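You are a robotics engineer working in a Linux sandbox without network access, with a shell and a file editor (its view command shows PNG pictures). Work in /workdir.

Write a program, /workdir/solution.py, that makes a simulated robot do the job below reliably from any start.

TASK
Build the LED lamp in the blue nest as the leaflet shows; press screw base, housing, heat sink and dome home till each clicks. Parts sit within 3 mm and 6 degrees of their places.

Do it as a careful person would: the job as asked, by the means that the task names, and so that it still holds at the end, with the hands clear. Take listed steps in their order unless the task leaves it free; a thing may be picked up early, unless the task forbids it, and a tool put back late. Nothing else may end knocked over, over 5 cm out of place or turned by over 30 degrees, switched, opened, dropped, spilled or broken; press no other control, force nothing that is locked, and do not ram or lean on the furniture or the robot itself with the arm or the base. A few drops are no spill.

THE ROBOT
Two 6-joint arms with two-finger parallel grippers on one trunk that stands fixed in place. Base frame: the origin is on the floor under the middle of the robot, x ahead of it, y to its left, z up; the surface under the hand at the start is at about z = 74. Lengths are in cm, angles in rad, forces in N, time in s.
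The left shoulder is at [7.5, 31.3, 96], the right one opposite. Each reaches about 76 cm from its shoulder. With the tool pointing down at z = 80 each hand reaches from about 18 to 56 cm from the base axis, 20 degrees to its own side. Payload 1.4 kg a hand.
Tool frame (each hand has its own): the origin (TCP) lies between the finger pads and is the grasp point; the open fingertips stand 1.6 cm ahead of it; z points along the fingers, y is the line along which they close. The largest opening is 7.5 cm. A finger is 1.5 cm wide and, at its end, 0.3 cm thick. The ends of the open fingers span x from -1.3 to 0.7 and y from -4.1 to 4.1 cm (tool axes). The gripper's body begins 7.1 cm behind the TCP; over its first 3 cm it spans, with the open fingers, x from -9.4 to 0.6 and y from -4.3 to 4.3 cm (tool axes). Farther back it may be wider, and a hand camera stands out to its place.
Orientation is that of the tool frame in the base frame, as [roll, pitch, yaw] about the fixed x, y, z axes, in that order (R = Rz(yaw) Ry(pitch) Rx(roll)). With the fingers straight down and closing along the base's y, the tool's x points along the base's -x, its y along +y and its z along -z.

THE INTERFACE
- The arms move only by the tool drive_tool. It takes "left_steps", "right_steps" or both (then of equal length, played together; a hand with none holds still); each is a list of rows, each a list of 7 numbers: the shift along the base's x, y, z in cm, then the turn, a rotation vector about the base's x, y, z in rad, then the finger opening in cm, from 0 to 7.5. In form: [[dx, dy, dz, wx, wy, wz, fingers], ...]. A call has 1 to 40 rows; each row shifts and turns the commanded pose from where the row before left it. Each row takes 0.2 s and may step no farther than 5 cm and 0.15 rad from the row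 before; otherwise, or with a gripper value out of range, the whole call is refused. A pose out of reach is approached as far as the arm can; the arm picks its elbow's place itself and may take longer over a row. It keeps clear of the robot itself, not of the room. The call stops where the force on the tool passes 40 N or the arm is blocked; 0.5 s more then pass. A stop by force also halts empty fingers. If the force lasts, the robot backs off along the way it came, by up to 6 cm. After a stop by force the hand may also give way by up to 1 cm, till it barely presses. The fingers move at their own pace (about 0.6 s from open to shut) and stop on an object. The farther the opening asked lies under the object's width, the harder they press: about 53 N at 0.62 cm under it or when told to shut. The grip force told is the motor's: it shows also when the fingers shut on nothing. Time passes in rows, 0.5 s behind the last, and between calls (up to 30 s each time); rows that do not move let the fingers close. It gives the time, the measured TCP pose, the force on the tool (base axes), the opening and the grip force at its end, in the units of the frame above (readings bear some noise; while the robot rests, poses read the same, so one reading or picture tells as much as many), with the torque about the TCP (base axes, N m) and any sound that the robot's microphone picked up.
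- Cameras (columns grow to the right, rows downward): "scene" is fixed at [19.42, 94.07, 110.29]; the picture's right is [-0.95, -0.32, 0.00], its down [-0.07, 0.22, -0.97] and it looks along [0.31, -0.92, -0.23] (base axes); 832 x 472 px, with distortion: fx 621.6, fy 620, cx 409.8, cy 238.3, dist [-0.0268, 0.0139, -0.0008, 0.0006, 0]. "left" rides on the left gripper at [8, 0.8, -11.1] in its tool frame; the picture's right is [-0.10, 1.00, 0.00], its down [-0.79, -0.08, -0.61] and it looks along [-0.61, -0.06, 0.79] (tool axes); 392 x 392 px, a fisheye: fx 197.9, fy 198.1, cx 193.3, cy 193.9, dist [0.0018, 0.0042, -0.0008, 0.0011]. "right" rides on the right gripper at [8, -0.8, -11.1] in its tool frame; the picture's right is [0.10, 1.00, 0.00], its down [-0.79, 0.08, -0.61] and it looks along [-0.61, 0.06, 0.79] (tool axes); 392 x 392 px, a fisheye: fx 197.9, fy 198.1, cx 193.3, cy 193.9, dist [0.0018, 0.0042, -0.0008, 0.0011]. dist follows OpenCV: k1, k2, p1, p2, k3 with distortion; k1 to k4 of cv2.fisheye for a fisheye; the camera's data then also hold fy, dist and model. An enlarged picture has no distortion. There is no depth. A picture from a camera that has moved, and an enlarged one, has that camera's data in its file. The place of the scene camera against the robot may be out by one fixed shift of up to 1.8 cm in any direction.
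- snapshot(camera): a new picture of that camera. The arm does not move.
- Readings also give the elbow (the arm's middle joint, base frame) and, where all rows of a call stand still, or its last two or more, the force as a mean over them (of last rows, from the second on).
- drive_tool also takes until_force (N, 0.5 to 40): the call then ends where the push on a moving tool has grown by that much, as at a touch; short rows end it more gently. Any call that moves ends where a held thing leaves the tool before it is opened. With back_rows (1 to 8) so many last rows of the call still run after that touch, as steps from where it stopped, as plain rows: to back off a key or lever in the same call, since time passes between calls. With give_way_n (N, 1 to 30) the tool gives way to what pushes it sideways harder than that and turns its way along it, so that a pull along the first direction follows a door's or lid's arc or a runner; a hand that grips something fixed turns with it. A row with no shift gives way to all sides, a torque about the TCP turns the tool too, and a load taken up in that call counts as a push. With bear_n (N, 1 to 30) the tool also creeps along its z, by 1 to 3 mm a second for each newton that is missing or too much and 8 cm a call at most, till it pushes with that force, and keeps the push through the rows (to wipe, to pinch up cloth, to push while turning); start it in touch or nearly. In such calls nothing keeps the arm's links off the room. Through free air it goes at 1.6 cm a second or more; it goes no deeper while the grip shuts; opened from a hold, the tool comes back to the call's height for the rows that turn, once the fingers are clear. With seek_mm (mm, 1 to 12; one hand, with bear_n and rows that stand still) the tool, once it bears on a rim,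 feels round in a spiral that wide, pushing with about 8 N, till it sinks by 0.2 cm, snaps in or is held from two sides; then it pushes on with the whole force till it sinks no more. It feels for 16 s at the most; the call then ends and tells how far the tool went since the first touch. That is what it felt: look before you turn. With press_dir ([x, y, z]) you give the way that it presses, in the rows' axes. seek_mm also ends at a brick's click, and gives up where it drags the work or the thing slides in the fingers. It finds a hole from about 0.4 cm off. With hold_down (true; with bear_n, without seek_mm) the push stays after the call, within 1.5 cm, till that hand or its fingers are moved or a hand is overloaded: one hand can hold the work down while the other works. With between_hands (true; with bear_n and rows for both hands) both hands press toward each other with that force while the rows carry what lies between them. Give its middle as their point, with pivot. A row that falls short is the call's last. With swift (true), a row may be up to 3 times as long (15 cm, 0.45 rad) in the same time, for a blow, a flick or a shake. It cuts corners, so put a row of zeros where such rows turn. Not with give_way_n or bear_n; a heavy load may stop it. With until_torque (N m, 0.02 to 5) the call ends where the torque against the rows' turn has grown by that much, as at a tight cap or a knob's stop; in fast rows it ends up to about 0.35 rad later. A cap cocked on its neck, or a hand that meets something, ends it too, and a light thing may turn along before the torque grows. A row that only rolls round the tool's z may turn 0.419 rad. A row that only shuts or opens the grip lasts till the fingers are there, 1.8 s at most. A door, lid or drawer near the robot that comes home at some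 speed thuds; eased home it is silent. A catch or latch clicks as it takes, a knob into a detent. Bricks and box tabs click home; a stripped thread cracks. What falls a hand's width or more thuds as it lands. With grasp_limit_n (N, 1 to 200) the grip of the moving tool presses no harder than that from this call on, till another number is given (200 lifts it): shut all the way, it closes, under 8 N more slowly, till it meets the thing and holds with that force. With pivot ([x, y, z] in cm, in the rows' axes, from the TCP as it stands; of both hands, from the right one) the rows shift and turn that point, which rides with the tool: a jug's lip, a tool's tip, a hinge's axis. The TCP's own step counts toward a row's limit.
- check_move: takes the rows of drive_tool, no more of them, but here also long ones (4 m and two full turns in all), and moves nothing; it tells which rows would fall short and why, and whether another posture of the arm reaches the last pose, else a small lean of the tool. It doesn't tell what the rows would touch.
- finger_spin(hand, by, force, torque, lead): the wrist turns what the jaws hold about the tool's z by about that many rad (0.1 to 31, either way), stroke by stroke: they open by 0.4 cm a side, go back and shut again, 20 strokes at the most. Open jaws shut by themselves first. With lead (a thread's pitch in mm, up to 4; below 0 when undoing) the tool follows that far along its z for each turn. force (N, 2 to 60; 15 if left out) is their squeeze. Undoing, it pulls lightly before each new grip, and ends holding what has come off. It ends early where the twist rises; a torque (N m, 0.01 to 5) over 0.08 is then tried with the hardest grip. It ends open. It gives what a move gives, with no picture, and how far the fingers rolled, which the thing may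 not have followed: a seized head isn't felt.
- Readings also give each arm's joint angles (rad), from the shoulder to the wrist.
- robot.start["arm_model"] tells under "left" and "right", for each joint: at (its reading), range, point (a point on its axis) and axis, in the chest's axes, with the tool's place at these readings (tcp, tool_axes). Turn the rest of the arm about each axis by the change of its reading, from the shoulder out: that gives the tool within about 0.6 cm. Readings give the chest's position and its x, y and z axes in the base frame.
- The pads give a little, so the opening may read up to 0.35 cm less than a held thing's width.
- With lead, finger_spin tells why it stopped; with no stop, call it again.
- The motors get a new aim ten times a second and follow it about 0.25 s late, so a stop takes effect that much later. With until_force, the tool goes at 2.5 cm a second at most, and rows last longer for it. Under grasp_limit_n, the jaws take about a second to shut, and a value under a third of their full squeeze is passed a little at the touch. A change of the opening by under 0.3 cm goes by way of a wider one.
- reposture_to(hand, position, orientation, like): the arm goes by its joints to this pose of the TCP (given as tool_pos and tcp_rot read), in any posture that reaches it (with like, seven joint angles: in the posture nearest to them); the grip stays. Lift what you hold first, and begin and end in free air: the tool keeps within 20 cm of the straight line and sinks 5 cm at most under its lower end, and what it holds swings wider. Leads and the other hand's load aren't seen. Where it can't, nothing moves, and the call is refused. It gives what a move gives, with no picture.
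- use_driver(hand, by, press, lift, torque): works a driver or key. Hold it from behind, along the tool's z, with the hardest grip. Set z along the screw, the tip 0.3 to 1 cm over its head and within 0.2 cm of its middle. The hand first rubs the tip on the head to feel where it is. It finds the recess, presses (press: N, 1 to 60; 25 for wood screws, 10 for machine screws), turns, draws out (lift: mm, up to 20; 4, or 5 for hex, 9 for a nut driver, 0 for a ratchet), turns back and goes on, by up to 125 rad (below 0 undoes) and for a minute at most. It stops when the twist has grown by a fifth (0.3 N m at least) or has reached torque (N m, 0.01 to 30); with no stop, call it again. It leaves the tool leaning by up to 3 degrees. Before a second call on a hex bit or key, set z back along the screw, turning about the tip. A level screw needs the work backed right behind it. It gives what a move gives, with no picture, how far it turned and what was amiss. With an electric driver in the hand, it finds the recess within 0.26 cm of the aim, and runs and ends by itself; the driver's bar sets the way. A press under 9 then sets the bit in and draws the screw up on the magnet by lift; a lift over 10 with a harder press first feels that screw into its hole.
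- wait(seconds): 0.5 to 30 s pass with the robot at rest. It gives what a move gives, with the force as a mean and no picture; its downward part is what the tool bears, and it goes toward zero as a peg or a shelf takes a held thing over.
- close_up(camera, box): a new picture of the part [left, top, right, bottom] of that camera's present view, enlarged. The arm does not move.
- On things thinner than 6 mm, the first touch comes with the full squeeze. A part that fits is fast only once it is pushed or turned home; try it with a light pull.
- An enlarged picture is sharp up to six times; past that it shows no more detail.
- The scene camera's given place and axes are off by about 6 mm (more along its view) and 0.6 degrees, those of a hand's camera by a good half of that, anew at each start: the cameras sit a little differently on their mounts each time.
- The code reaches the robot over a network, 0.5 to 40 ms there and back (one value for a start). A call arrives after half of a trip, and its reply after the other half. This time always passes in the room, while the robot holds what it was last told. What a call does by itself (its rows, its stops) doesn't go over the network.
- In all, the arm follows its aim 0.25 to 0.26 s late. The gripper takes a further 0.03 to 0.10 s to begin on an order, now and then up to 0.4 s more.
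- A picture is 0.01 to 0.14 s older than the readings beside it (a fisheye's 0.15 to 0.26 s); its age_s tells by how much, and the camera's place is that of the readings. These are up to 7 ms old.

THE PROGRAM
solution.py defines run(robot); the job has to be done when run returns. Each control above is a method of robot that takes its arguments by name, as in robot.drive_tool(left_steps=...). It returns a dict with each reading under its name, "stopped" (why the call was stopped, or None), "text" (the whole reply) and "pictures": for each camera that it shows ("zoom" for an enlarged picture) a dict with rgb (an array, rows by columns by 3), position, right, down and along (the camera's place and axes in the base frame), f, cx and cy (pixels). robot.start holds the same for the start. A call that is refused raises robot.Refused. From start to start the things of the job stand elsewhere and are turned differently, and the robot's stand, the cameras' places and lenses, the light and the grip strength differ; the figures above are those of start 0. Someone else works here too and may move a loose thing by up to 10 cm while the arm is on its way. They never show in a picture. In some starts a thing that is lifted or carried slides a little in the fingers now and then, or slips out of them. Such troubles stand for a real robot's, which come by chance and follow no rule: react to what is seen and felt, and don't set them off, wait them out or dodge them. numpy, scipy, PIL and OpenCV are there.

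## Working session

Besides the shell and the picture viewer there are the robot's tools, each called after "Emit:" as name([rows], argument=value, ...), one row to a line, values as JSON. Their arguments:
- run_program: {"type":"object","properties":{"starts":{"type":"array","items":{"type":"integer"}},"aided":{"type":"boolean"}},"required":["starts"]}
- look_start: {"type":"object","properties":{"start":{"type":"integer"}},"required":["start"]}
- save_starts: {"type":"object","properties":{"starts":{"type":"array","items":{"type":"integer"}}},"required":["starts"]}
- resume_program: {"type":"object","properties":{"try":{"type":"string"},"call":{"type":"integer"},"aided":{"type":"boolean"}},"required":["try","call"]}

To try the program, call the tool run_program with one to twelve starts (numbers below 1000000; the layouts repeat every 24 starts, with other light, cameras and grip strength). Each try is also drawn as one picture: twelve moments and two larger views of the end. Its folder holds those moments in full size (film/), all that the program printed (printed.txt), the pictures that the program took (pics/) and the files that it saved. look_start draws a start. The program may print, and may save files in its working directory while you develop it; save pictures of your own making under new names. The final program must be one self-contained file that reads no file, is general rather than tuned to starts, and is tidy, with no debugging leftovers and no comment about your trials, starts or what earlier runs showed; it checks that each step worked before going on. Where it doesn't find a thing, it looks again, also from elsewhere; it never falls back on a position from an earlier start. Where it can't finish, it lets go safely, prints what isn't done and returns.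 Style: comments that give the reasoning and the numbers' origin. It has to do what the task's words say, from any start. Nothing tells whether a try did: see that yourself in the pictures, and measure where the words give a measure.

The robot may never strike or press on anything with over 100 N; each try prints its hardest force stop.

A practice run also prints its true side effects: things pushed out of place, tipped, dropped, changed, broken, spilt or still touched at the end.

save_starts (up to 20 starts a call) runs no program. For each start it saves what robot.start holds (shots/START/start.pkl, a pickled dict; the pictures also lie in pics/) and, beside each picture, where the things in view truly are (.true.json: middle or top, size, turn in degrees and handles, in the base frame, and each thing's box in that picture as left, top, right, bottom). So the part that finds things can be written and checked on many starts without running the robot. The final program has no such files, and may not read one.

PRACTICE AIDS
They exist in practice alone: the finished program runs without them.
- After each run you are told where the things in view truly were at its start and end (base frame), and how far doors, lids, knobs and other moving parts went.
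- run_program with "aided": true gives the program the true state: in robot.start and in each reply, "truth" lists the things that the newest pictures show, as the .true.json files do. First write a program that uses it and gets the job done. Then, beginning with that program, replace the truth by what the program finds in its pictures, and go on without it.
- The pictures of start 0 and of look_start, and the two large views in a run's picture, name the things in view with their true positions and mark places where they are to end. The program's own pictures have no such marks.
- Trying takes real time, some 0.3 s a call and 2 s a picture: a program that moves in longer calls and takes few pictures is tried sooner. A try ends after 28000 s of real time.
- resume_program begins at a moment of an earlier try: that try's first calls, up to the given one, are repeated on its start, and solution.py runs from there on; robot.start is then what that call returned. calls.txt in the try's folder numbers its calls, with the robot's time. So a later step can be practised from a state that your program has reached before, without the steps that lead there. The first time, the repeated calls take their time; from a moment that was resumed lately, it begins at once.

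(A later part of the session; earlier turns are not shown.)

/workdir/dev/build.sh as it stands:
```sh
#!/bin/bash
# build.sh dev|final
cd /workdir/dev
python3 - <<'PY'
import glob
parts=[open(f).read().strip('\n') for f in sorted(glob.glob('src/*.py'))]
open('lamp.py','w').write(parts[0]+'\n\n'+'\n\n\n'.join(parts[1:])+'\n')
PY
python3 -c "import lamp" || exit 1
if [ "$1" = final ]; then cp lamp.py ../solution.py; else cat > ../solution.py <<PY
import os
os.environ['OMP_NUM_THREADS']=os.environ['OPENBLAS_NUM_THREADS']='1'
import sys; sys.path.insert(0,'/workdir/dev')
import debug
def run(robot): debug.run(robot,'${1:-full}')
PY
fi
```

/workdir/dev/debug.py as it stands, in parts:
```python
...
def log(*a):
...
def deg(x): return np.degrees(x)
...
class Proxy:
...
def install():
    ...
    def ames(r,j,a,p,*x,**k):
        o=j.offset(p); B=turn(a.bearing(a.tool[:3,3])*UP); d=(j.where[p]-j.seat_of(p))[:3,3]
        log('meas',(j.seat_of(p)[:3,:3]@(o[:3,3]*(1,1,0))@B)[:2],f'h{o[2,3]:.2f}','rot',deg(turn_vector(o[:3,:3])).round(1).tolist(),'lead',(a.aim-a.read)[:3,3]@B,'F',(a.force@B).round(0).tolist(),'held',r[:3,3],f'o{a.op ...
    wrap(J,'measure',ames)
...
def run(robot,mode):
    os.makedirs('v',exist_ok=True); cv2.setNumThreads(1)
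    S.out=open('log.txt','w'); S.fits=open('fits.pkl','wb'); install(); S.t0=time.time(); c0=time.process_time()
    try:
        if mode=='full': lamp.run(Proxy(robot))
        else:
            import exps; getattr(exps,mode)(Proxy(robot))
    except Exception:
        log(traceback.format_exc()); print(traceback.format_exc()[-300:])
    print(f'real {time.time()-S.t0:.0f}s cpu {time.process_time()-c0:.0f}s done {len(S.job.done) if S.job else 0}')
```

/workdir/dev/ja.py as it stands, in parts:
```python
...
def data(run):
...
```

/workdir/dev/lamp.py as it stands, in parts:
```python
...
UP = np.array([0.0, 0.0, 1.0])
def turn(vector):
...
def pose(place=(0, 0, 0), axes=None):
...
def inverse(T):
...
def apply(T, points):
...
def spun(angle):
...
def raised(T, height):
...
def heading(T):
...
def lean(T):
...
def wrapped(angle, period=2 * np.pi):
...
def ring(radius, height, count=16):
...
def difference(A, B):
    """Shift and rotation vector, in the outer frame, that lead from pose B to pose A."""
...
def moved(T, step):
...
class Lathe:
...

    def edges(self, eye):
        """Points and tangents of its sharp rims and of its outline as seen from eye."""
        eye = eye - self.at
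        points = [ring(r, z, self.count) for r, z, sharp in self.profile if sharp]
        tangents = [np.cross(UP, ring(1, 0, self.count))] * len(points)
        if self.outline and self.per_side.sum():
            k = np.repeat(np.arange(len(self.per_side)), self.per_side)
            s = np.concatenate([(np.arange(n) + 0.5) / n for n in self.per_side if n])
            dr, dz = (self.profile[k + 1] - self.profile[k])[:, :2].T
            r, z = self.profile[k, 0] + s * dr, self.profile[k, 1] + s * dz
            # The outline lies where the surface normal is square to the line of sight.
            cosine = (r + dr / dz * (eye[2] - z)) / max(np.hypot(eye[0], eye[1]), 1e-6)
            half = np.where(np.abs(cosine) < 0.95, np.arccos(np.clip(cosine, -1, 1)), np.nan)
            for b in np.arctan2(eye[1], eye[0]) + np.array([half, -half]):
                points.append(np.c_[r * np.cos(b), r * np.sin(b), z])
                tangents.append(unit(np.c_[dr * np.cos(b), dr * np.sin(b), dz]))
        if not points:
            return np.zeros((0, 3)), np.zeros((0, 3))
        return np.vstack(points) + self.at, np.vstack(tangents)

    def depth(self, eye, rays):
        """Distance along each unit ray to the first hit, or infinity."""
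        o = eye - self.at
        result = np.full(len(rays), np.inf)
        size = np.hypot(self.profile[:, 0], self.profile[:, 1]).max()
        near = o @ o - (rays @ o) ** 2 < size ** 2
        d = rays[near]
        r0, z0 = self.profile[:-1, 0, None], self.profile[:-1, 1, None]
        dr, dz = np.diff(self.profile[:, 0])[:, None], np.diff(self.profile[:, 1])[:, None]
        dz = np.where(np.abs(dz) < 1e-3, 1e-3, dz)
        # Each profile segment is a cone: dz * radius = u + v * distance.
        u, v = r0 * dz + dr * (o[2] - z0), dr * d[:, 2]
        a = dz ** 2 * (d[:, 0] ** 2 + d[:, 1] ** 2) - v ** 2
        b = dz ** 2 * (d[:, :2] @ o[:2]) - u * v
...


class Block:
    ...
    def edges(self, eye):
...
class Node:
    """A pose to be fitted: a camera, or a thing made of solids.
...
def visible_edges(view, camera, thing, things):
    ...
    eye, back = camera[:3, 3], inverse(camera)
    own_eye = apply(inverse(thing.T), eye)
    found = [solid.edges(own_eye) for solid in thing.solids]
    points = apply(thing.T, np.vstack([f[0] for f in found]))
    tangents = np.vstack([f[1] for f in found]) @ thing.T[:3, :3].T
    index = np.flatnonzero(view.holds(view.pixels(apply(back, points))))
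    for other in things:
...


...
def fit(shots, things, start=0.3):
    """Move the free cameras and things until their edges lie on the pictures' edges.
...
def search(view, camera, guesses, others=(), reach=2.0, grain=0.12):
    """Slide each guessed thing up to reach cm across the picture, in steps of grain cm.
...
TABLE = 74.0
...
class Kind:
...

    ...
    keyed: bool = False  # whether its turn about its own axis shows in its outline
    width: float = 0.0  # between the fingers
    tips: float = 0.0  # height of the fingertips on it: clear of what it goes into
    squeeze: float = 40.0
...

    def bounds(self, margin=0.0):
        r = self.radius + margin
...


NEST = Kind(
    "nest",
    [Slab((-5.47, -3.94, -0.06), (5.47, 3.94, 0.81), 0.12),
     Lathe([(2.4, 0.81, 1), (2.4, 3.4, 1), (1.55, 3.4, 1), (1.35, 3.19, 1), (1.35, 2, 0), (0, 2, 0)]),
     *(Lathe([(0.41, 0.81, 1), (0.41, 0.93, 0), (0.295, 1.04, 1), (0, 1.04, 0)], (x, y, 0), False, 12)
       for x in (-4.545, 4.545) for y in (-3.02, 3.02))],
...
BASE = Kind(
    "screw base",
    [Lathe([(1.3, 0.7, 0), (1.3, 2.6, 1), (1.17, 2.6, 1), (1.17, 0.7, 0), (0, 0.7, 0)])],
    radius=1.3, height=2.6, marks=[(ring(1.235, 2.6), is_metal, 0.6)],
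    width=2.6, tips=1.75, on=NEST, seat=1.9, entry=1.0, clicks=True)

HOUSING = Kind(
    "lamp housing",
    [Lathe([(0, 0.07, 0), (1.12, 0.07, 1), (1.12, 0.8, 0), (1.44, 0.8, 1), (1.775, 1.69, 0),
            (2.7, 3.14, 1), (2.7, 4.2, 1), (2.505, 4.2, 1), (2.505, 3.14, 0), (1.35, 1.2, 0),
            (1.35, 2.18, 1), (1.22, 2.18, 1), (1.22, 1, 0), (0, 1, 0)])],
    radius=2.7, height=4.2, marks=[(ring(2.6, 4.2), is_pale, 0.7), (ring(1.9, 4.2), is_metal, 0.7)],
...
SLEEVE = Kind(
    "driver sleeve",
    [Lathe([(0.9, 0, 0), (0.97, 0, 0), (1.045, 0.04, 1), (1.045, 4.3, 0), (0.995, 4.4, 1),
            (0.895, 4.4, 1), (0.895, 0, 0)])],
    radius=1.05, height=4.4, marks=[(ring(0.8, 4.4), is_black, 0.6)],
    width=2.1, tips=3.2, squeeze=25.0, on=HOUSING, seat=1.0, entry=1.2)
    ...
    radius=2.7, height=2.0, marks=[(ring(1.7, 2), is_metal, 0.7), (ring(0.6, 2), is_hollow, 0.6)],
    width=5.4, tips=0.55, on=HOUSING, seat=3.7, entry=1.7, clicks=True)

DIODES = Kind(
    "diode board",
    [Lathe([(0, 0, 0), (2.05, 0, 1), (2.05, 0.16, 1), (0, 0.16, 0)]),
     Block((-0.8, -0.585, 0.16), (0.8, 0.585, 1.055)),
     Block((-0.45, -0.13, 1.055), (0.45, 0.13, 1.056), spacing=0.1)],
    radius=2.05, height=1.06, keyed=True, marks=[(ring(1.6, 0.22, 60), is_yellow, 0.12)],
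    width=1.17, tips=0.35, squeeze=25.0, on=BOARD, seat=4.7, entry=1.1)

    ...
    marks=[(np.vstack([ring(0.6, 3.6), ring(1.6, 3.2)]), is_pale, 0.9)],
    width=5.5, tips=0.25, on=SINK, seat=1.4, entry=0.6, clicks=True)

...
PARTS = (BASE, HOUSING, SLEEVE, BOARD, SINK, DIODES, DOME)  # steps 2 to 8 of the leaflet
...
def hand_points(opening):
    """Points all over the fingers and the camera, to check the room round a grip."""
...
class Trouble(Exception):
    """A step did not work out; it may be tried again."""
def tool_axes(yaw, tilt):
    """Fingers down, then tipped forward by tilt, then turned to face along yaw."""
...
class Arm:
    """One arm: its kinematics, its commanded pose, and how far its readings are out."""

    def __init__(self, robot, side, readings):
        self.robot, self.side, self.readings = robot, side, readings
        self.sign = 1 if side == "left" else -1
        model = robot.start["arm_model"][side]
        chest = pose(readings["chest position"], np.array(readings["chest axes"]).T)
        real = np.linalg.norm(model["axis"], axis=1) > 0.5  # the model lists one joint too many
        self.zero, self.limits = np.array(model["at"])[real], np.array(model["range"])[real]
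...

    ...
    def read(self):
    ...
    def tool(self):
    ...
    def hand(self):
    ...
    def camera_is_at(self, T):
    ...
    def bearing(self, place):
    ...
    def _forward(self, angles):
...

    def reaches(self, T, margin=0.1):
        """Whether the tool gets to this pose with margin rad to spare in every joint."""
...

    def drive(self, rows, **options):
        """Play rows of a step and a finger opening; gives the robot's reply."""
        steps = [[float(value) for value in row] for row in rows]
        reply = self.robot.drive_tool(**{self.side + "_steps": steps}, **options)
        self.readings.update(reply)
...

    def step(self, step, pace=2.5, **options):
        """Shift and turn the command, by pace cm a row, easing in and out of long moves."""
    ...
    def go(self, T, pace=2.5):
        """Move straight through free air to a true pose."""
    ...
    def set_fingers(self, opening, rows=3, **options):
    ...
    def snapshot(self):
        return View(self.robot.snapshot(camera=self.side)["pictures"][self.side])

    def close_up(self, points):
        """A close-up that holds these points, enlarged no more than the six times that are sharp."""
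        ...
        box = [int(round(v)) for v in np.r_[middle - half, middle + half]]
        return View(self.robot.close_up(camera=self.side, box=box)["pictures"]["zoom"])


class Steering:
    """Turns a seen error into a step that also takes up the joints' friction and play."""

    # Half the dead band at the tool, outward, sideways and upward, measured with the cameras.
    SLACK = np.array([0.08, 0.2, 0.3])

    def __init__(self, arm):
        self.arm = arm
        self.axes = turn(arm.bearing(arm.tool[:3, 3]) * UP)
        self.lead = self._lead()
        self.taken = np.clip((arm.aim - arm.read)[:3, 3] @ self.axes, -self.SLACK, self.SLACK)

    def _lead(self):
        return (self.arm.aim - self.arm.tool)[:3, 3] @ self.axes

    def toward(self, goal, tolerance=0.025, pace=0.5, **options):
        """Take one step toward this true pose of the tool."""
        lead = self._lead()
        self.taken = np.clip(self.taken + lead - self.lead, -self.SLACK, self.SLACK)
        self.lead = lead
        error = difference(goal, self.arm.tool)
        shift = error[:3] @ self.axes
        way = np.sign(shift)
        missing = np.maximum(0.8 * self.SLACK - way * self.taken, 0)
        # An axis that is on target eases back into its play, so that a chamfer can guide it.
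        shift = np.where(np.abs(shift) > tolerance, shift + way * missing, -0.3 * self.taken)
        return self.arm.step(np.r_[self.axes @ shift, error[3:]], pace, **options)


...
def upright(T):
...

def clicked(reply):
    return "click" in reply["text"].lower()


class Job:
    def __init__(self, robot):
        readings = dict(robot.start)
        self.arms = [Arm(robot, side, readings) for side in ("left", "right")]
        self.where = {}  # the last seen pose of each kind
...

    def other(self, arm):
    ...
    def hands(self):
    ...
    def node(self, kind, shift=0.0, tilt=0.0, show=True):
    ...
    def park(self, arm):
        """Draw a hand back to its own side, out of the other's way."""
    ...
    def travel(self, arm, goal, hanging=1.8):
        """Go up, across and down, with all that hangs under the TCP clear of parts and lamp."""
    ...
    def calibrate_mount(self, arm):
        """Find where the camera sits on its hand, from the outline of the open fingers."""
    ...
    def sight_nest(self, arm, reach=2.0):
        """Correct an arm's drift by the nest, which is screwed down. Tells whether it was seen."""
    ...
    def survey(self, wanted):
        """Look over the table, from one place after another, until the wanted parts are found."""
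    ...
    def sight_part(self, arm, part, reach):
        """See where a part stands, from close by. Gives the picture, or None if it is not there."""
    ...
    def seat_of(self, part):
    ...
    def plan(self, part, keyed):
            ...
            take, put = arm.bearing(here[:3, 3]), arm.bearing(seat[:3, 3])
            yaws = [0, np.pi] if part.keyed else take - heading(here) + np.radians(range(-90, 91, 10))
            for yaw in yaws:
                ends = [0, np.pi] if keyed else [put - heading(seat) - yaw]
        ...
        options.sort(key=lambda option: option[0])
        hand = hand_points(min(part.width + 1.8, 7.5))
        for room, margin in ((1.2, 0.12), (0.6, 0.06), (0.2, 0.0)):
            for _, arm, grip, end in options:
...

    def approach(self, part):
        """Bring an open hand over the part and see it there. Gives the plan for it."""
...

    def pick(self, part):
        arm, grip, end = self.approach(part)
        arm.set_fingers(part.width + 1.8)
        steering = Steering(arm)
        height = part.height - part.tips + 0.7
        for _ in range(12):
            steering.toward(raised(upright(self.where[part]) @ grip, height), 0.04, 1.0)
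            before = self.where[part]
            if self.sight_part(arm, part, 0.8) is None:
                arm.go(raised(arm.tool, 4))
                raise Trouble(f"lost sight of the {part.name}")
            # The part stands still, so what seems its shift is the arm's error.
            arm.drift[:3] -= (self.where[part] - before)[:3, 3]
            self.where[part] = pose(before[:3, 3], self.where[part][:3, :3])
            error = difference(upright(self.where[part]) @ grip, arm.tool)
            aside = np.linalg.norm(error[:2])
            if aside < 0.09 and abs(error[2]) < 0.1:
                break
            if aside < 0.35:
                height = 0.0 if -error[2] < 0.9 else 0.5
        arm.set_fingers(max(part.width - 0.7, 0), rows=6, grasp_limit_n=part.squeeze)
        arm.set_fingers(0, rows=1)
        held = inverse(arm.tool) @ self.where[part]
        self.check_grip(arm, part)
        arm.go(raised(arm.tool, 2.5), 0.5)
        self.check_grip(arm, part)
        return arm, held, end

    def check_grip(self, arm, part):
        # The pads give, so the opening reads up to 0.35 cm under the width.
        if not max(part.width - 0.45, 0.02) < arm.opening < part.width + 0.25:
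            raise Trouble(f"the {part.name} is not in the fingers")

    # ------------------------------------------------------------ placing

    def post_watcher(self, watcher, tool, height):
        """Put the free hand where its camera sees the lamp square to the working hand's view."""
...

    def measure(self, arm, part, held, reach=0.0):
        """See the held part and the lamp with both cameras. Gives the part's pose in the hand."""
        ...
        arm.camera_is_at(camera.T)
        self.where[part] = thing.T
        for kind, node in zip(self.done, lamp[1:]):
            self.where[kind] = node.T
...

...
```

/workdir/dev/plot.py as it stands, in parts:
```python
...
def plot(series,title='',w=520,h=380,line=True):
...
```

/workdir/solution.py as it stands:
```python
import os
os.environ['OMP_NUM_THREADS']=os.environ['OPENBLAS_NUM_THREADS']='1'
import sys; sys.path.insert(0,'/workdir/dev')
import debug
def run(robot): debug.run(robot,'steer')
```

```bash
cd /workdir/dev; cat >> exps.py <<'EOF'
def fine(robot):
    j=Job(robot); rec=[]
    arm=j.arms[0] if robot.start['left_tool_pos'][1]<30 else j.arms[1]
    for a in j.arms: j.park(a)
    n=np.array([48,0,88.]); arm.go(pose(n,tool_axes(arm.bearing(n),.47)))
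    def ang(): return np.delete(arm.readings[arm.side+'_joint angles'],2)
    J=arm._forward(ang())[1]; B=turn(arm.bearing(n)*UP)
    def note(tag): rec.append((tag,B,arm.aim.copy(),arm.read,arm.tool,ang(),arm.force,arm.readings['t']))
    for k,s in enumerate([np.r_[B[:,0]*.025,0,0,0],np.r_[0,0,.04,0,0,0],np.r_[0,0,0,B[:,1]*.001]]):
        for d in [1]*40+[-1]*40+[1]*30:
            arm.drive([np.r_[s*d,7.5]]); note(k)
    for i in range(20):
        arm.drive([np.r_[B[:,0]*.1*(1 if i<10 else -1),0,0,0,7.5]]); note(3)
        for _ in range(4): arm.readings.update(robot.wait(seconds=.5)); note(3)
    pickle.dump((J,rec),open('joints.pkl','wb'))
EOF
./build.sh fine; cat > fa.py <<'EOF'
from ja import *
J,tag,A,R,T,rec=data(sys.argv[1]); B=rec[0][1]; BB=np.kron(np.eye(2),B)
Q=np.array([r[5] for r in rec])*1e3; Q-=Q[0]
ims=[]
for k in np.unique(tag):
    m=tag==k; n=np.arange(m.sum())
    ims.append(plot([(n,X[m,c]-X[m,c][0]) for X in (Q,A) for c in (1,2,3)],f'ramp {k}: joints 1,2,3 (blue, red, green) and aims',640,380))
    E=(Q-A)[m]@J.T@BB/1e3; E-=E.mean(0)
    ims.append(plot([(n,E[:,0]*10),(n,E[:,2]*10),(n,E[:,4]*200)],'read-aim: radial, z (mm), pitch/5mrad',640,380))
    ims.append(plot([(n,Q[m,c]) for c in (0,4,5)],'joints 0,4,5',400,380))
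ims=[np.hstack(ims[i:i+3]) for i in range(0,len(ims),3)]
cv2.imwrite('/tmp/m.png',np.vstack(ims))
EOF
```

```text
(no output)
```

Emit:
run_program(starts=[3], aided=true)

```text
start 3: the program ran to its end; ended at 432 s after 433 calls; force stops 0; side effects: none; picture: runs/012_start3/film.png
truly, at the start (base frame, cm): driver sleeve middle [29.4, -26.7, 76.2], turned 151.0 degrees; driver board middle [53.2, 12.6, 77.7], turned -123.0 degrees; diode board middle [56.0, 17.0, 76.3], turned -123.0 degrees; screw base middle [42.0, 8.7, 75.3], turned 168.0 degrees; lamp housing middle [45.4, -18.2, 76.1], turned 97.0 degrees; heat sink middle [36.6, -14.7, 75.0], turned 82.0 degrees; diffuser dome middle [53.7, -23.1, 75.9], turned 177.0 degrees; parts holder middle [53.2, 12.6, 75.0], turned -123.0 degrees
truly, at the end (base frame, cm): driver sleeve middle [29.4, -26.7, 76.2], turned 151.0 degrees; driver board middle [53.2, 12.6, 77.7], turned -123.0 degrees; diode board middle [56.0, 17.0, 76.3], turned -123.0 degrees; screw base middle [42.0, 8.7, 75.3], turned 168.0 degrees; lamp housing middle [45.4, -18.2, 76.1], turned 97.0 degrees; heat sink middle [36.6, -14.7, 75.0], turned 82.0 degrees; diffuser dome middle [53.7, -23.1, 75.9], turned 177.0 degrees; parts holder middle [53.2, 12.6, 75.0], turned -123.0 degrees; leaflet middle [77.6, -6.9, 87.3], turned -83.0 degrees
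real 307s cpu 1s done 0
```

```bash
cd /workdir/dev; python3 fa.py 012_start3
```

```text
(no output)
```

View /tmp/m.png

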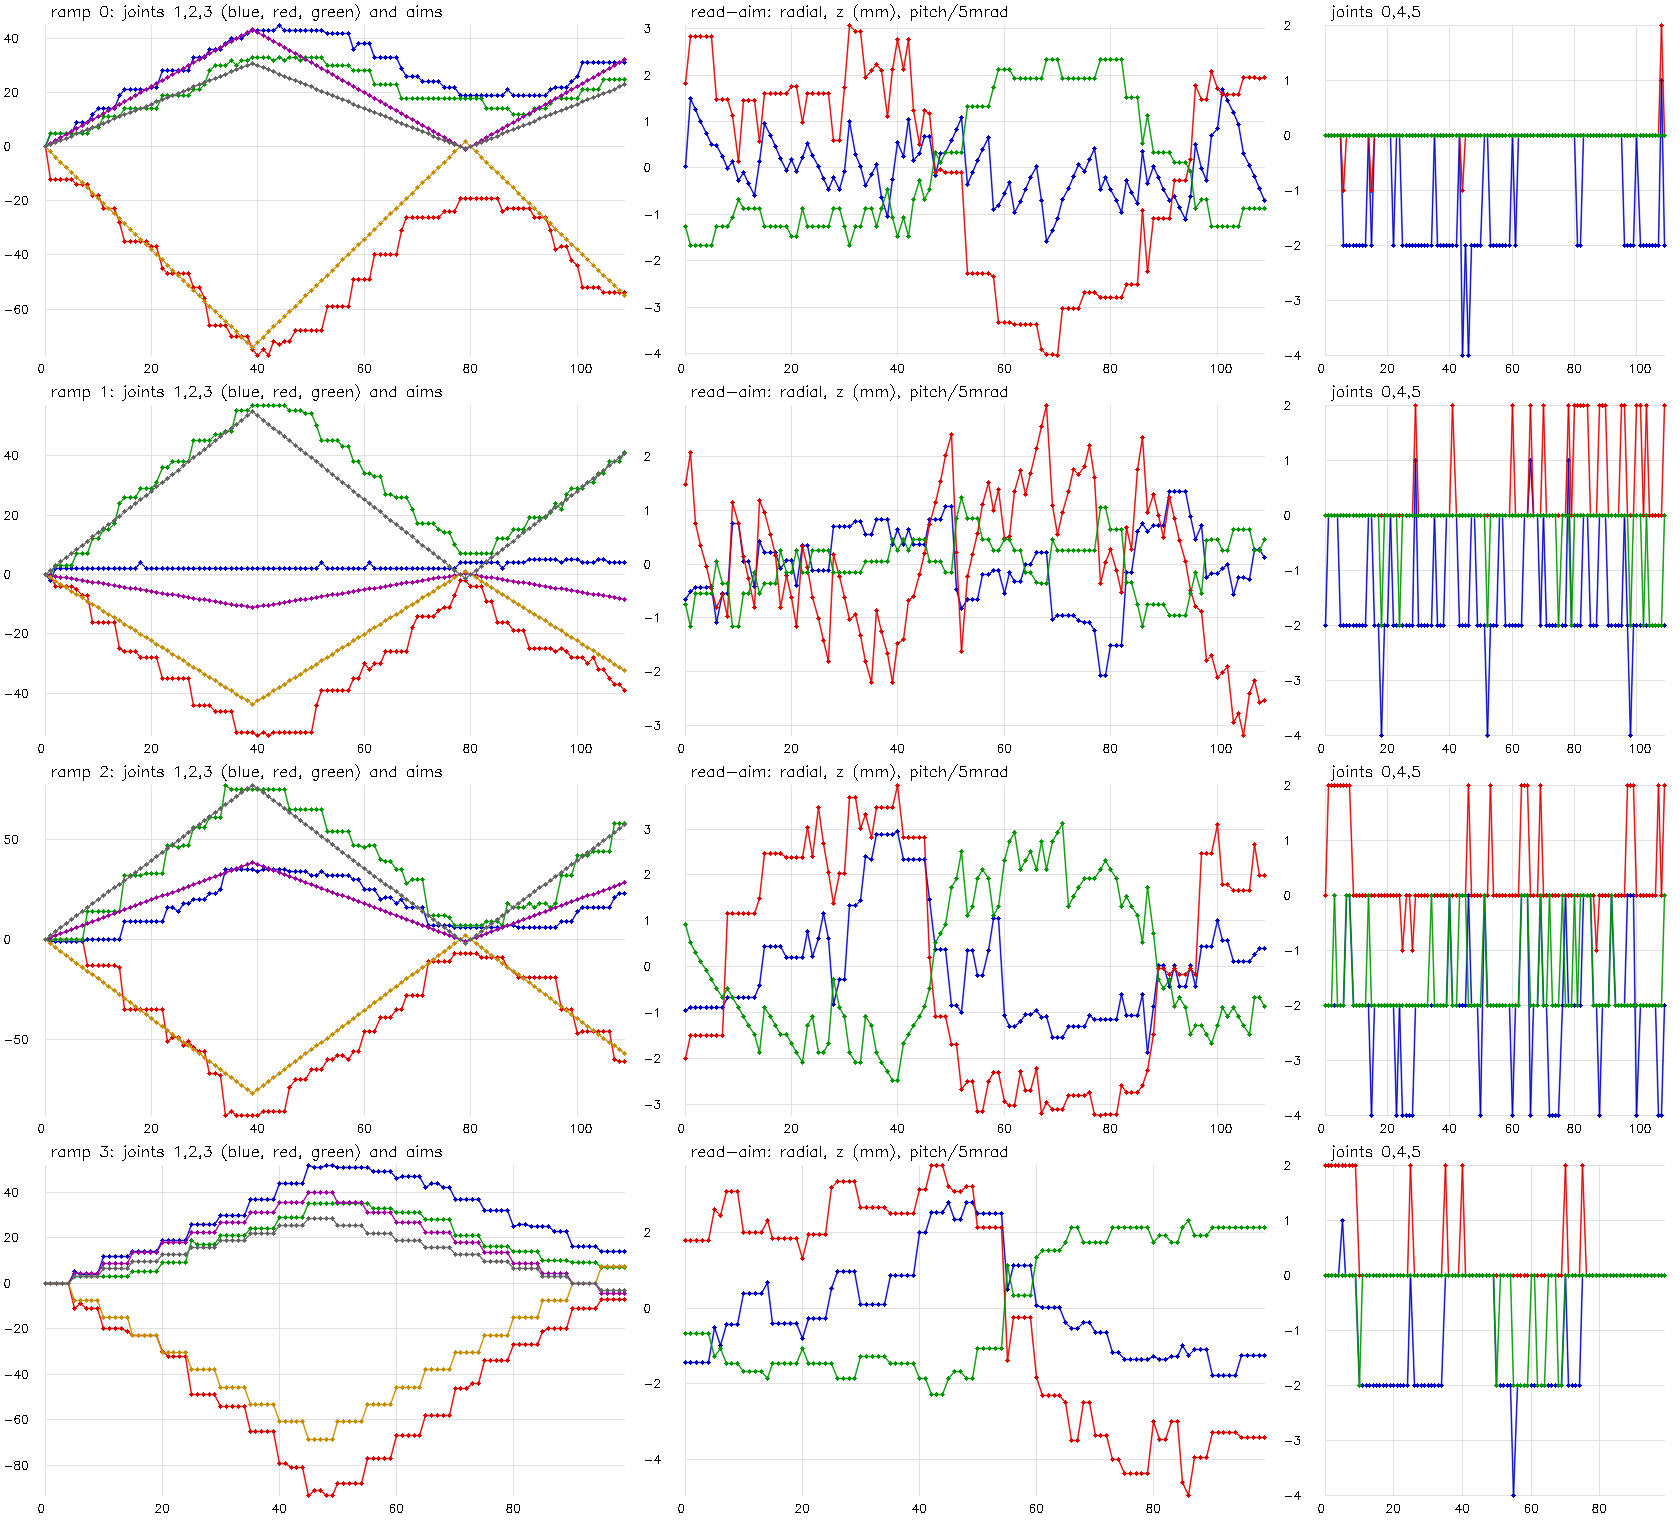

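```bash
cd /workdir/dev; cat >> exps.py <<'EOF'
def pull(robot):
    side='left' if robot.start['left_opening']<7 else 'right'
    print(side,[t for t in robot.start['truth'] if t['name']=='screw base'])
    for d in [.4]*11+[-.4]*13:
        r=robot.drive_tool(**{side+'_steps':[[0,0,d/2,0,0,0,0]]*2})
        t=robot.snapshot(camera='scene')['truth']
        print(d,r[side+'_tool_pos'][2],r[side+'_contact_force'],r.get('heard',''),r['stopped'] or '',*[f"{x['name'].split()[-1]} {x['centre'][2]} t{x['tilt']} y{x['yaw']}" for x in t if abs(x['centre'][0]-46)+abs(x['centre'][1]+5)<2 and 'driver' not in x['name']])
EOF
./build.sh pull
```

```text
(no output)
```

Emit:
resume_program(try="007_start3", call=205, aided=true)

```text
start 3: the program ran to its end; ended at 165 s after 48 calls; force stops 0; side effects: led housing is still touched; picture: runs/013_start3/film.png
truly, at the start (base frame, cm): driver sleeve middle [29.4, -26.7, 76.2], turned 151.0 degrees; driver board middle [53.2, 12.6, 77.7], turned -123.0 degrees; diode board middle [56.0, 17.0, 76.3], turned -123.0 degrees; screw base middle [42.0, 8.7, 75.3], turned 168.0 degrees; lamp housing middle [45.4, -18.2, 76.1], turned 97.0 degrees; heat sink middle [36.6, -14.7, 75.0], turned 82.0 degrees; diffuser dome middle [53.7, -23.1, 75.9], turned 177.0 degrees; parts holder middle [53.2, 12.6, 75.0], turned -123.0 degrees
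truly, at the end (base frame, cm): driver sleeve middle [29.4, -26.7, 76.2], turned 151.0 degrees; driver board middle [53.2, 12.6, 77.7], turned -123.0 degrees; diode board middle [56.0, 17.0, 76.3], turned -123.0 degrees; screw base middle [46.1, -5.0, 77.3], turned 154.0 degrees; lamp housing middle [46.0, -5.0, 79.9], turned 112.0 degrees; heat sink middle [36.6, -14.7, 75.0], turned 82.0 degrees; diffuser dome middle [53.7, -23.1, 75.9], turned 177.0 degrees; parts holder middle [53.2, 12.6, 75.0], turned -123.0 degrees; leaflet middle [77.6, -6.9, 87.3], turned -83.0 degrees
right [{'name': 'screw base', 'centre': [46.1, -5.0, 77.3], 'size': [2.6, 2.6, 2.6], 'yaw': 154.0, 'tilt': 1, 'foot_top_z': [76.0, 78.6]}]
0.4 82.45 [0.3, 1.0, 3.6]   base 77.3 t1 y154.0 housing 79.9 t1 y112.0
0.4 82.5 [-0.6, 0.3, 1.4]   base 77.3 t1 y154.0 housing 79.9 t1 y112.0
0.4 82.54 [-0.7, -0.1, -0.4]   base 77.3 t1 y154.0 housing 79.9 t1 y112.0
0.4 82.74 [-0.3, 0.9, -1.0]   base 77.5 t1 y154.0 housing 80.1 t1 y112.0
0.4 83.09 [0.2, 0.1, -2.0]   base 77.8 t1 y154.0 housing 80.4 t1 y112.0
0.4 83.44 [0.8, -0.2, -4.7]   base 78.2 t1 y154.0 housing 80.8 t1 y112.0
0.4 83.8 [-1.0, 0.0, -1.3]   base 78.6 t1 y154.0 housing 81.2 t1 y112.0
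0.4 84.09 [0.3, 0.2, -1.0]   base 78.8 t1 y154.0 housing 81.5 t1 y112.0
0.4 84.42 [4.2, 3.4, -3.7]   base 79.2 t1 y154.0 housing 81.8 t1 y112.0
0.4 84.93 [2.8, -0.1, -0.9]   base 79.7 t1 y154.0 housing 82.3 t1 y112.0
0.4 85.38 [1.5, -0.4, -1.7]   base 80.1 t1 y154.0 housing 82.7 t1 y112.0
-0.4 85.31 [0.8, 0.3, 2.4]   base 80.1 t1 y154.0 housing 82.8 t1 y112.0
-0.4 85.19 [0.3, 0.2, 0.6]   base 80.0 t1 y154.0 housing 82.6 t1 y112.0
-0.4 84.86 [-0.1, 0.3, -0.2]   base 79.7 t1 y154.0 housing 82.3 t1 y112.0
-0.4 84.52 [-1.1, -0.7, -0.2]   base 79.3 t1 y154.0 housing 81.9 t1 y112.0
-0.4 84.27 [0.3, 0.2, 0.5]   base 79.1 t1 y154.0 housing 81.7 t1 y112.0
-0.4 83.69 [-0.2, -0.2, 0.5]   base 78.5 t1 y154.0 housing 81.1 t1 y112.0
-0.4 83.3 [-3.3, -1.6, 0.5]   base 78.1 t1 y154.0 housing 80.8 t1 y112.0
-0.4 82.95 [0.6, 0.2, 0.4]   base 77.8 t1 y154.0 housing 80.4 t1 y112.0
-0.4 82.78 [-1.2, -0.1, 0.8]   base 77.6 t1 y154.0 housing 80.2 t1 y112.0
-0.4 82.53 [-0.7, 0.4, 2.1]   base 77.4 t1 y154.0 housing 80.0 t1 y112.0
-0.4 82.41 [-0.4, 0.3, 4.7]   base 77.3 t1 y154.0 housing 79.9 t1 y112.0
-0.4 82.38 [-2.1, -1.4, 5.1]   base 77.3 t1 y154.0 housing 79.9 t1 y112.0
-0.4 82.33 [-1.6, -0.4, 9.4]   base 77.3 t1 y154.0 housing 79.9 t1 y112.0
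real 46s cpu 0s done 0
```

Emit:
resume_program(try="007_start3", call=83, aided=true)

```text
start 3: the program ran to its end; ended at 80 s after 48 calls; force stops 0; side effects: led cap is still touched; picture: runs/014_start3/film.png
truly, at the start (base frame, cm): driver sleeve middle [29.4, -26.7, 76.2], turned 151.0 degrees; driver board middle [53.2, 12.6, 77.7], turned -123.0 degrees; diode board middle [56.0, 17.0, 76.3], turned -123.0 degrees; screw base middle [42.0, 8.7, 75.3], turned 168.0 degrees; lamp housing middle [45.4, -18.2, 76.1], turned 97.0 degrees; heat sink middle [36.6, -14.7, 75.0], turned 82.0 degrees; diffuser dome middle [53.7, -23.1, 75.9], turned 177.0 degrees; parts holder middle [53.2, 12.6, 75.0], turned -123.0 degrees
truly, at the end (base frame, cm): driver sleeve middle [29.4, -26.7, 76.2], turned 151.0 degrees; driver board middle [53.2, 12.6, 77.7], turned -123.0 degrees; screw base middle [46.0, -5.0, 77.3], turned 155.0 degrees; lamp housing middle [45.4, -18.2, 76.1], turned 97.0 degrees; heat sink middle [36.6, -14.7, 75.0], turned 82.0 degrees; diffuser dome middle [53.7, -23.1, 75.9], turned 177.0 degrees; parts holder middle [53.2, 12.6, 75.0], turned -123.0 degrees; leaflet middle [77.6, -6.9, 87.3], turned -83.0 degrees
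left [{'name': 'screw base', 'centre': [46.0, -5.0, 77.3], 'size': [2.6, 2.6, 2.6], 'yaw': 155.0, 'tilt': 0, 'foot_top_z': [76.0, 78.6]}]
0.4 79.65 [-2.5, 1.5, 1.8]   base 77.3 t0 y155.0
0.4 79.69 [0.6, 0.5, -0.7]   base 77.3 t0 y155.0
0.4 79.7 [-1.2, 1.8, -1.7]   base 77.3 t0 y155.0
0.4 79.72 [-0.5, 1.3, -3.8]   base 77.3 t0 y155.0
0.4 80.32 [0.7, 0.0, -1.7] pop  base 77.9 t0 y155.0
0.4 80.56 [-0.2, -0.3, -1.5]   base 78.2 t1 y155.0
0.4 80.97 [0.2, 0.2, -2.3]   base 78.5 t1 y155.0
0.4 81.44 [5.0, -3.8, -2.1]   base 79.0 t1 y155.0
0.4 81.81 [0.4, 0.4, -1.2]   base 79.4 t1 y155.0
0.4 82.22 [1.1, -1.0, -0.1]   base 79.8 t1 y155.0
0.4 82.71 [-0.7, -0.7, -0.8]   base 80.3 t1 y155.0
-0.4 82.74 [4.0, -4.6, -0.6]   base 80.3 t1 y155.0
-0.4 82.5 [1.5, -0.3, -0.4]   base 80.1 t0 y155.0
-0.4 82.51 [-0.6, 0.4, 0.0]   base 80.1 t0 y155.0
-0.4 82.12 [-0.2, 1.0, 1.3]   base 79.8 t0 y155.0
-0.4 81.76 [1.0, 0.3, 0.9]   base 79.4 t0 y155.0
-0.4 81.28 [2.0, -0.6, 0.7]   base 78.9 t0 y155.0
-0.4 80.81 [-0.4, 0.3, 0.6]   base 78.4 t0 y155.0
-0.4 80.45 [2.0, -0.7, 1.1]   base 78.1 t0 y155.0
-0.4 80.2 [-0.1, 0.1, 0.9]   base 77.9 t0 y155.0
-0.4 80.07 [0.6, -0.6, 2.8]   base 77.7 t0 y155.0
-0.4 79.99 [-3.1, 3.7, 2.3]   base 77.7 t0 y155.0
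-0.4 79.61 [-2.3, 2.8, 2.8] snap  base 77.3 t0 y155.0
-0.4 79.59 [-1.7, 3.0, 5.8]   base 77.3 t0 y155.0
real 36s cpu 0s done 0
```

```bash
cd /workdir/dev; python3 - <<'EOF'
import re
def sub(f,a,b,end=None):
    s=open(f).read(); i=s.index(a); j=s.index(end,i) if end else i+len(a)
    if end=='\0': j=len(s)
    open(f,'w').write(s[:i]+b+s[j:])
open('ed.py','w').write('''def sub(f,a,b,end=None):
    """replace a (or the stretch from a up to end; end='' means to the file's end) by b"""
    f='/workdir/dev/'+f; s=open(f).read(); assert s.count(a)==1,(s.count(a),a); i=s.index(a)
    j=i+len(a) if end is None else len(s) if end=='' else s.index(end,i+1)
    open(f,'w').write(s[:i]+b+s[j:])
V,S,A,F,J=('src/'+n+'.py' for n in ('1_vision','2_shapes','3_arm','4_find','5_job'))
''')
from ed import *
sub(V,'''    def depth(self, eye, rays):
        eye, rays = apply(inverse(self.T), eye), rays @ self.T[:3, :3]
''','''    def edges(self, eye):
        points, tangents = zip(*(solid.edges(apply(inverse(self.T), eye)) for solid in self.solids))
        return apply(self.T, np.vstack(points)), np.vstack(tangents) @ self.T[:3, :3].T

    def depth(self, eye, rays):
        eye, rays = apply(inverse(self.T), eye), rays @ self.T[:3, :3]
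''')
sub(V,'''    own_eye = apply(inverse(thing.T), eye)
''','''    points, tangents = thing.edges(eye)
''','    index = np.flatnonzero(view.holds')

sub(A,'''    def __init__(self, robot, side, readings):
        self.robot, self.side, self.readings = robot, side, readings
''','''    def __init__(self, robot, side, readings, sounds):
        self.robot, self.side, self.readings, self.sounds = robot, side, readings, sounds
''')
sub(A,'''        real = np.linalg.norm''','''        self.real = real = np.linalg.norm''')
sub(A,'''    def reaches(self''','''    def jacobian(self):
        return self._forward(np.array(self.readings[self.side + "_joint angles"])[self.real])[1]

    def reaches(self''')
sub(A,'''    def drive(self, rows''','''    def _call(self, control, **arguments):
        reply = getattr(self.robot, control)(**arguments)
        self.sounds.extend(str(reply.get("heard") or "").replace(",", " ").split())
        return reply

    def drive(self, rows''')
sub(A,'self.robot.drive_tool(**{','self._call("drive_tool", **{')
sub(A,'self.robot.snapshot(camera','self._call("snapshot", camera')
sub(A,'self.robot.close_up(camera','self._call("close_up", camera')
sub(A,'class Steering:','''class Steering:
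    """Turns a seen error into a step that also takes up the joints' friction and play."""

    # Half of each joint's dead band, measured with the cameras against the nest.
    SLACK = np.array([5.5, 7.0, 2.0, 1.0, 3.0, 3.0]) / 1000

    def __init__(self, arm):
        self.arm = arm
        self.lead = difference(arm.aim, arm.tool)
        self.taken = np.linalg.solve(arm.jacobian(), difference(arm.aim, arm.read))

    def toward(self, goal, pace=0.5):
        """Take one step toward this true pose of the tool."""
        jacobian, lead = self.arm.jacobian(), difference(self.arm.aim, self.arm.tool)
        self.taken = np.clip(self.taken + np.linalg.solve(jacobian, lead - self.lead), -self.SLACK, self.SLACK)
        self.lead = lead
        error = difference(goal, self.arm.tool)
        turns = np.linalg.solve(jacobian, error)
        # The wrist moves in jerks of 0.01 rad, so smaller turns are left undone.
        turns[3:] *= np.abs(turns[3:]) > 0.012
        turns[:3] = np.linalg.solve(jacobian[:3, :3], error[:3] - jacobian[:3, 3:] @ turns[3:])
        turns[:3] *= np.abs(turns[:3]) > 0.0005  # a quarter of a millimetre at the tool
        turns[2] -= np.clip(0.4 * turns[2], -0.001, 0.001)  # the elbow overshoots small steps
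        way = np.sign(turns)
        turns += way * np.maximum(0.9 * self.SLACK - way * self.taken, 0)
        return self.arm.step(jacobian @ turns, pace)
''','')

sub(S,'seat=1.9, entry=1.0','seat=2.0, entry=1.0')
sub(S,'    width: float = 0.0  # between the fingers\n','    widths: tuple = ()  # between the fingers: across its y and, if that differs, across its x\n')
s=open(S).read()
s=re.sub(r'width=([\d.]+),',r'widths=(\1,),',s).replace('widths=(1.17,)','widths=(1.17, 1.6)').replace('tips=0.55, on=HOUSING','tips=0.68, on=HOUSING').replace('tips=0.25','tips=0.3')
s=s.replace('''    def bounds(self''','''    def width(self, grip):
        return self.widths[-1 if abs(grip[0, 1]) > 0.7 else 0]

    def bounds(self''')
open(S,'w').write(s)

sub(J,'def clicked(reply):','','class Job:')
sub(J,'''        self.arms = [Arm(robot, side, readings) for''','''        self.sounds = []
        self.arms = [Arm(robot, side, readings, self.sounds) for''')
sub(J,'''            yaws = [0, np.pi] if part.keyed else take - heading(here) + np.radians(range(-90, 91, 10))
''','''            if part.keyed:
                yaws = np.arange(0, 2, 1 / len(part.widths)) * np.pi
            else:
                yaws = take - heading(here) + np.radians(range(-90, 91, 10))
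''')
sub(J,'''        hand = hand_points(min(part.width + 1.8, 7.5))
''','''        hand = hand_points(max(part.widths) + 1.8)
''')
sub(J,'    def pick(self, part):','''    def pick(self, part):
        arm, grip, end = self.approach(part)
        width = part.width(grip)
        arm.set_fingers(width + (1.2 if part is DIODES else 1.8))
        steering = Steering(arm)
        height = part.height - part.tips + 0.7
        for attempt in range(16):
            steering.toward(raised(upright(self.where[part]) @ grip, height), 0.8)
            before = self.where[part]
            if self.sight_part(arm, part, 0.8) is None:
                raise Trouble(f"lost sight of the {part.name}")
            # The part stands still, so what seems its shift is the arm's error.
            arm.drift[:3] -= (self.where[part] - before)[:3, 3]
            self.where[part] = pose(before[:3, 3], self.where[part][:3, :3])
            error = difference(arm.tool, upright(self.where[part]) @ grip)
            aside = np.linalg.norm(error[:2])
            if aside < 0.1 + 0.01 * attempt and abs(error[2]) < 0.1 + 0.005 * attempt:
                break
            if aside < 0.35:
                height = 0.0 if error[2] < 0.7 else 0.35
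        else:
            raise Trouble(f"the fingers do not come to the {part.name}")
        arm.set_fingers(max(width - 0.7, 0), rows=6, grasp_limit_n=part.squeeze)
        arm.set_fingers(0, rows=1)
        held = inverse(arm.tool) @ self.where[part]
        self.check_grip(arm, part, held)
        arm.go(raised(arm.tool, 2.5), 0.5)
        self.check_grip(arm, part, held)
        return arm, held, end

    def check_grip(self, arm, part, held):
        # The pads give, so the opening reads up to 0.35 cm under the width.
        if not -0.45 < arm.opening - part.width(inverse(held)) < 0.25:
            raise Trouble(f"the {part.name} is not in the fingers")

''','    # ------------------------------------------------------------ placing')
sub(J,'    def measure(self, arm','''    def move_lamp(self, T):
        """Take note that the lamp's foot is at T: it has a little play in the nest."""
        change = T @ inverse(self.where[BASE])
        for kind in self.done:
            self.where[kind] = change @ self.where[kind]

    def measure(self, arm, part, held, reach=0.0):
        """See the held part and the lamp with both cameras. Gives the part's pose in the hand."""
        watcher = self.other(arm)
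        self.where[part] = arm.tool @ held
        points = np.vstack([apply(self.where[part], part.bounds(0.4 + reach)),
                            apply(self.seat_of(part), ring(2.9, min(part.entry, 3.2) - 0.8))])
        own, side = arm.close_up(points), watcher.close_up(points)
        loose = {kind: self.node(kind, 0.02, 0.008) for kind in self.done if kind is part.on and not kind.clicks}
        others = [self.node(NEST), *loose.values(), *self.hands()]
        if self.done:
            foot = self.where[BASE]
            lamp = Node(foot, [Node(inverse(foot) @ self.where[kind], kind.solids)
                               for kind in self.done if kind not in loose], 0.04, (0.015, 0.015, 0))
            lamp.guess = self.seat_of(BASE)
            others.append(lamp)
        if reach:
            _, self.where[part] = search(own, arm.camera, [self.node(part)], others, reach, 0.06)
        thing = self.node(part, 0.3, 0.05)
        camera = Node(arm.camera, shift=0.15, tilt=0.001)
        fit([(own, camera), (side, Node(watcher.camera, shift=0.03))], [thing, *others], 0.3 if reach else 0.15)
        if thing.quality < 0.45:
            raise Trouble(f"the {part.name} is not to be seen in the hand")
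        arm.camera_is_at(camera.T)
        if self.done:
            self.move_lamp(lamp.T)
        self.where.update({part: thing.T}, **{})
        self.where.update({kind: node.T for kind, node in loose.items() if node.quality > 0.5})
        return inverse(arm.tool) @ thing.T

    def offset(self, part):
        """The part's pose on its seat, without such turns about its axis as do not matter."""
        T = inverse(self.seat_of(part)) @ self.where[part]
        spare = heading(T) - (wrapped(heading(T), np.pi) if part.keyed or part is SLEEVE else 0)
        return T @ spun(-spare)

    def tool_for(self, arm, part, height):
        """The tool's pose that puts the held part square over its seat, at this height."""
        seat = self.seat_of(part)
        goal = seat @ pose(height * UP) @ inverse(self.offset(part)) @ inverse(seat) @ arm.tool
        if self.done and height < part.entry:
            # A hand that followed the lamp as it pushed it would tip it: lead it back instead.
            tip = difference(self.seat_of(BASE), self.where[BASE])[3:]
            tip *= max(1 - 0.01 / (np.linalg.norm(tip) + 1e-9), 0)
            goal = moved(self.where[BASE], np.r_[0, 0, 0, tip]) @ inverse(self.where[BASE]) @ goal
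        return goal

    def place(self, arm, part, held, end):
        hanging = np.linalg.norm(held[:3, 3])
        top = max(self.where[kind][2, 3] + kind.height for kind in [NEST] + self.done)
        seat = upright(self.seat_of(part)) @ spun(end)
        over = raised(seat, top + 2.0 - seat[2, 3]) @ inverse(held)
        self.travel(arm, over, hanging)
        self.check_grip(arm, part, held)
        self.where[part] = arm.tool @ held
        self.post_watcher(self.other(arm), over, max(top + 3, TABLE + 11))
        if not self.sight_nest(arm, 3.0):
            raise Trouble("the nest is not to be seen")
        held = self.measure(arm, part, held, 0.8)
        steering = Steering(arm)
        steering.toward(self.tool_for(arm, part, self.offset(part)[2, 3] - 0.5))
        self.where[part] = arm.tool @ held
        self.sight_nest(arm, 0.6)
        self.sounds.clear()
        for attempt in range(50):
            self.check_grip(arm, part, held)
            held = self.measure(arm, part, held)
            offset = self.offset(part)
            aside, height = np.linalg.norm(offset[:2, 3]), offset[2, 3]
            gap, pushed = height - part.entry, (arm.read - arm.aim)[2, 3]
            if height < 0.25 and ("snap" in self.sounds if part.clicks else height < 0.06 or pushed > 0.7):
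                return held
            if pushed > (3.5 if part.clicks and height < 0.3 else 1.3):  # caught on an edge: back off
                arm.step(np.r_[(pushed + 0.3) * UP, 0, 0, 0], 0.5)
                steering = Steering(arm)
                continue
            if gap < -0.2:
                goal = max(height - 0.6, -0.25 if part.clicks else -0.1)
            elif gap < 0.4 and aside < (0.07 if gap > 0.1 else 0.15):
                goal = height - 0.3
            else:
                goal = min(height, part.entry + max(0.25, 2 * aside, 0.35 * gap))
            steering.toward(self.tool_for(arm, part, goal), pace=0.25)
        raise Trouble(f"the {part.name} does not go in")

    def release(self, arm, part, held):
        pushed = (arm.read - arm.aim)[2, 3]
        if pushed > 0.3:
            arm.step(np.r_[(pushed - 0.2) * UP, 0, 0, 0], 0.4)
        arm.set_fingers(part.width(inverse(held)) + 1.5, rows=5)
        arm.go(raised(arm.tool, part.height - part.tips + 2.0), 0.8)

    def inspect(self, arm, part):
        arm.set_fingers(7.5)
        self.sight_nest(arm, 0.8)
        self.measure(arm, part, inverse(arm.tool) @ self.where[part], 0.4)

    def build(self):
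        for arm in self.arms:
            self.park(arm)
            self.calibrate_mount(arm)
        self.survey(PARTS)
        for part in PARTS:
            arm, held, end = self.pick(part)
            held = self.place(arm, part, held, end)
            self.release(arm, part, held)
            self.inspect(arm, part)
            if part.clicks:
                self.where[part] = self.seat_of(part)
            self.done.append(part)
            self.park(self.other(arm))
        for arm in self.arms:
            self.park(arm)


def run(robot):
    Job(robot).build()
''','')
sub(J,"        self.where.update({part: thing.T}, **{})\n","        self.where[part] = thing.T\n")
sub('debug.py',"        log(traceback.format_exc()); print(traceback.format_exc()[-300:])","""        log(traceback.format_exc()); print(traceback.format_exc().strip().split('\\n')[-1][:200])
        for c in ('scene','left','right'): P.snapshot(camera=c)
        P.wait(seconds=3); P.snapshot(camera='scene'); log('END',S.truth)""")
sub('debug.py',"    try:\n        if mode=='full': lamp.run(Proxy(robot))","    P=Proxy(robot)\n    try:\n        if mode=='full': lamp.run(P)")
sub('debug.py',"f'o{a.opening:.2f}',f'f{S.nfit}'","f'o{a.opening:.2f}',f'L{deg(lean(j.where[BASE])):.1f}',f'f{S.nfit}'")
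EOF
./build.sh full
```

```text
(no output)
```

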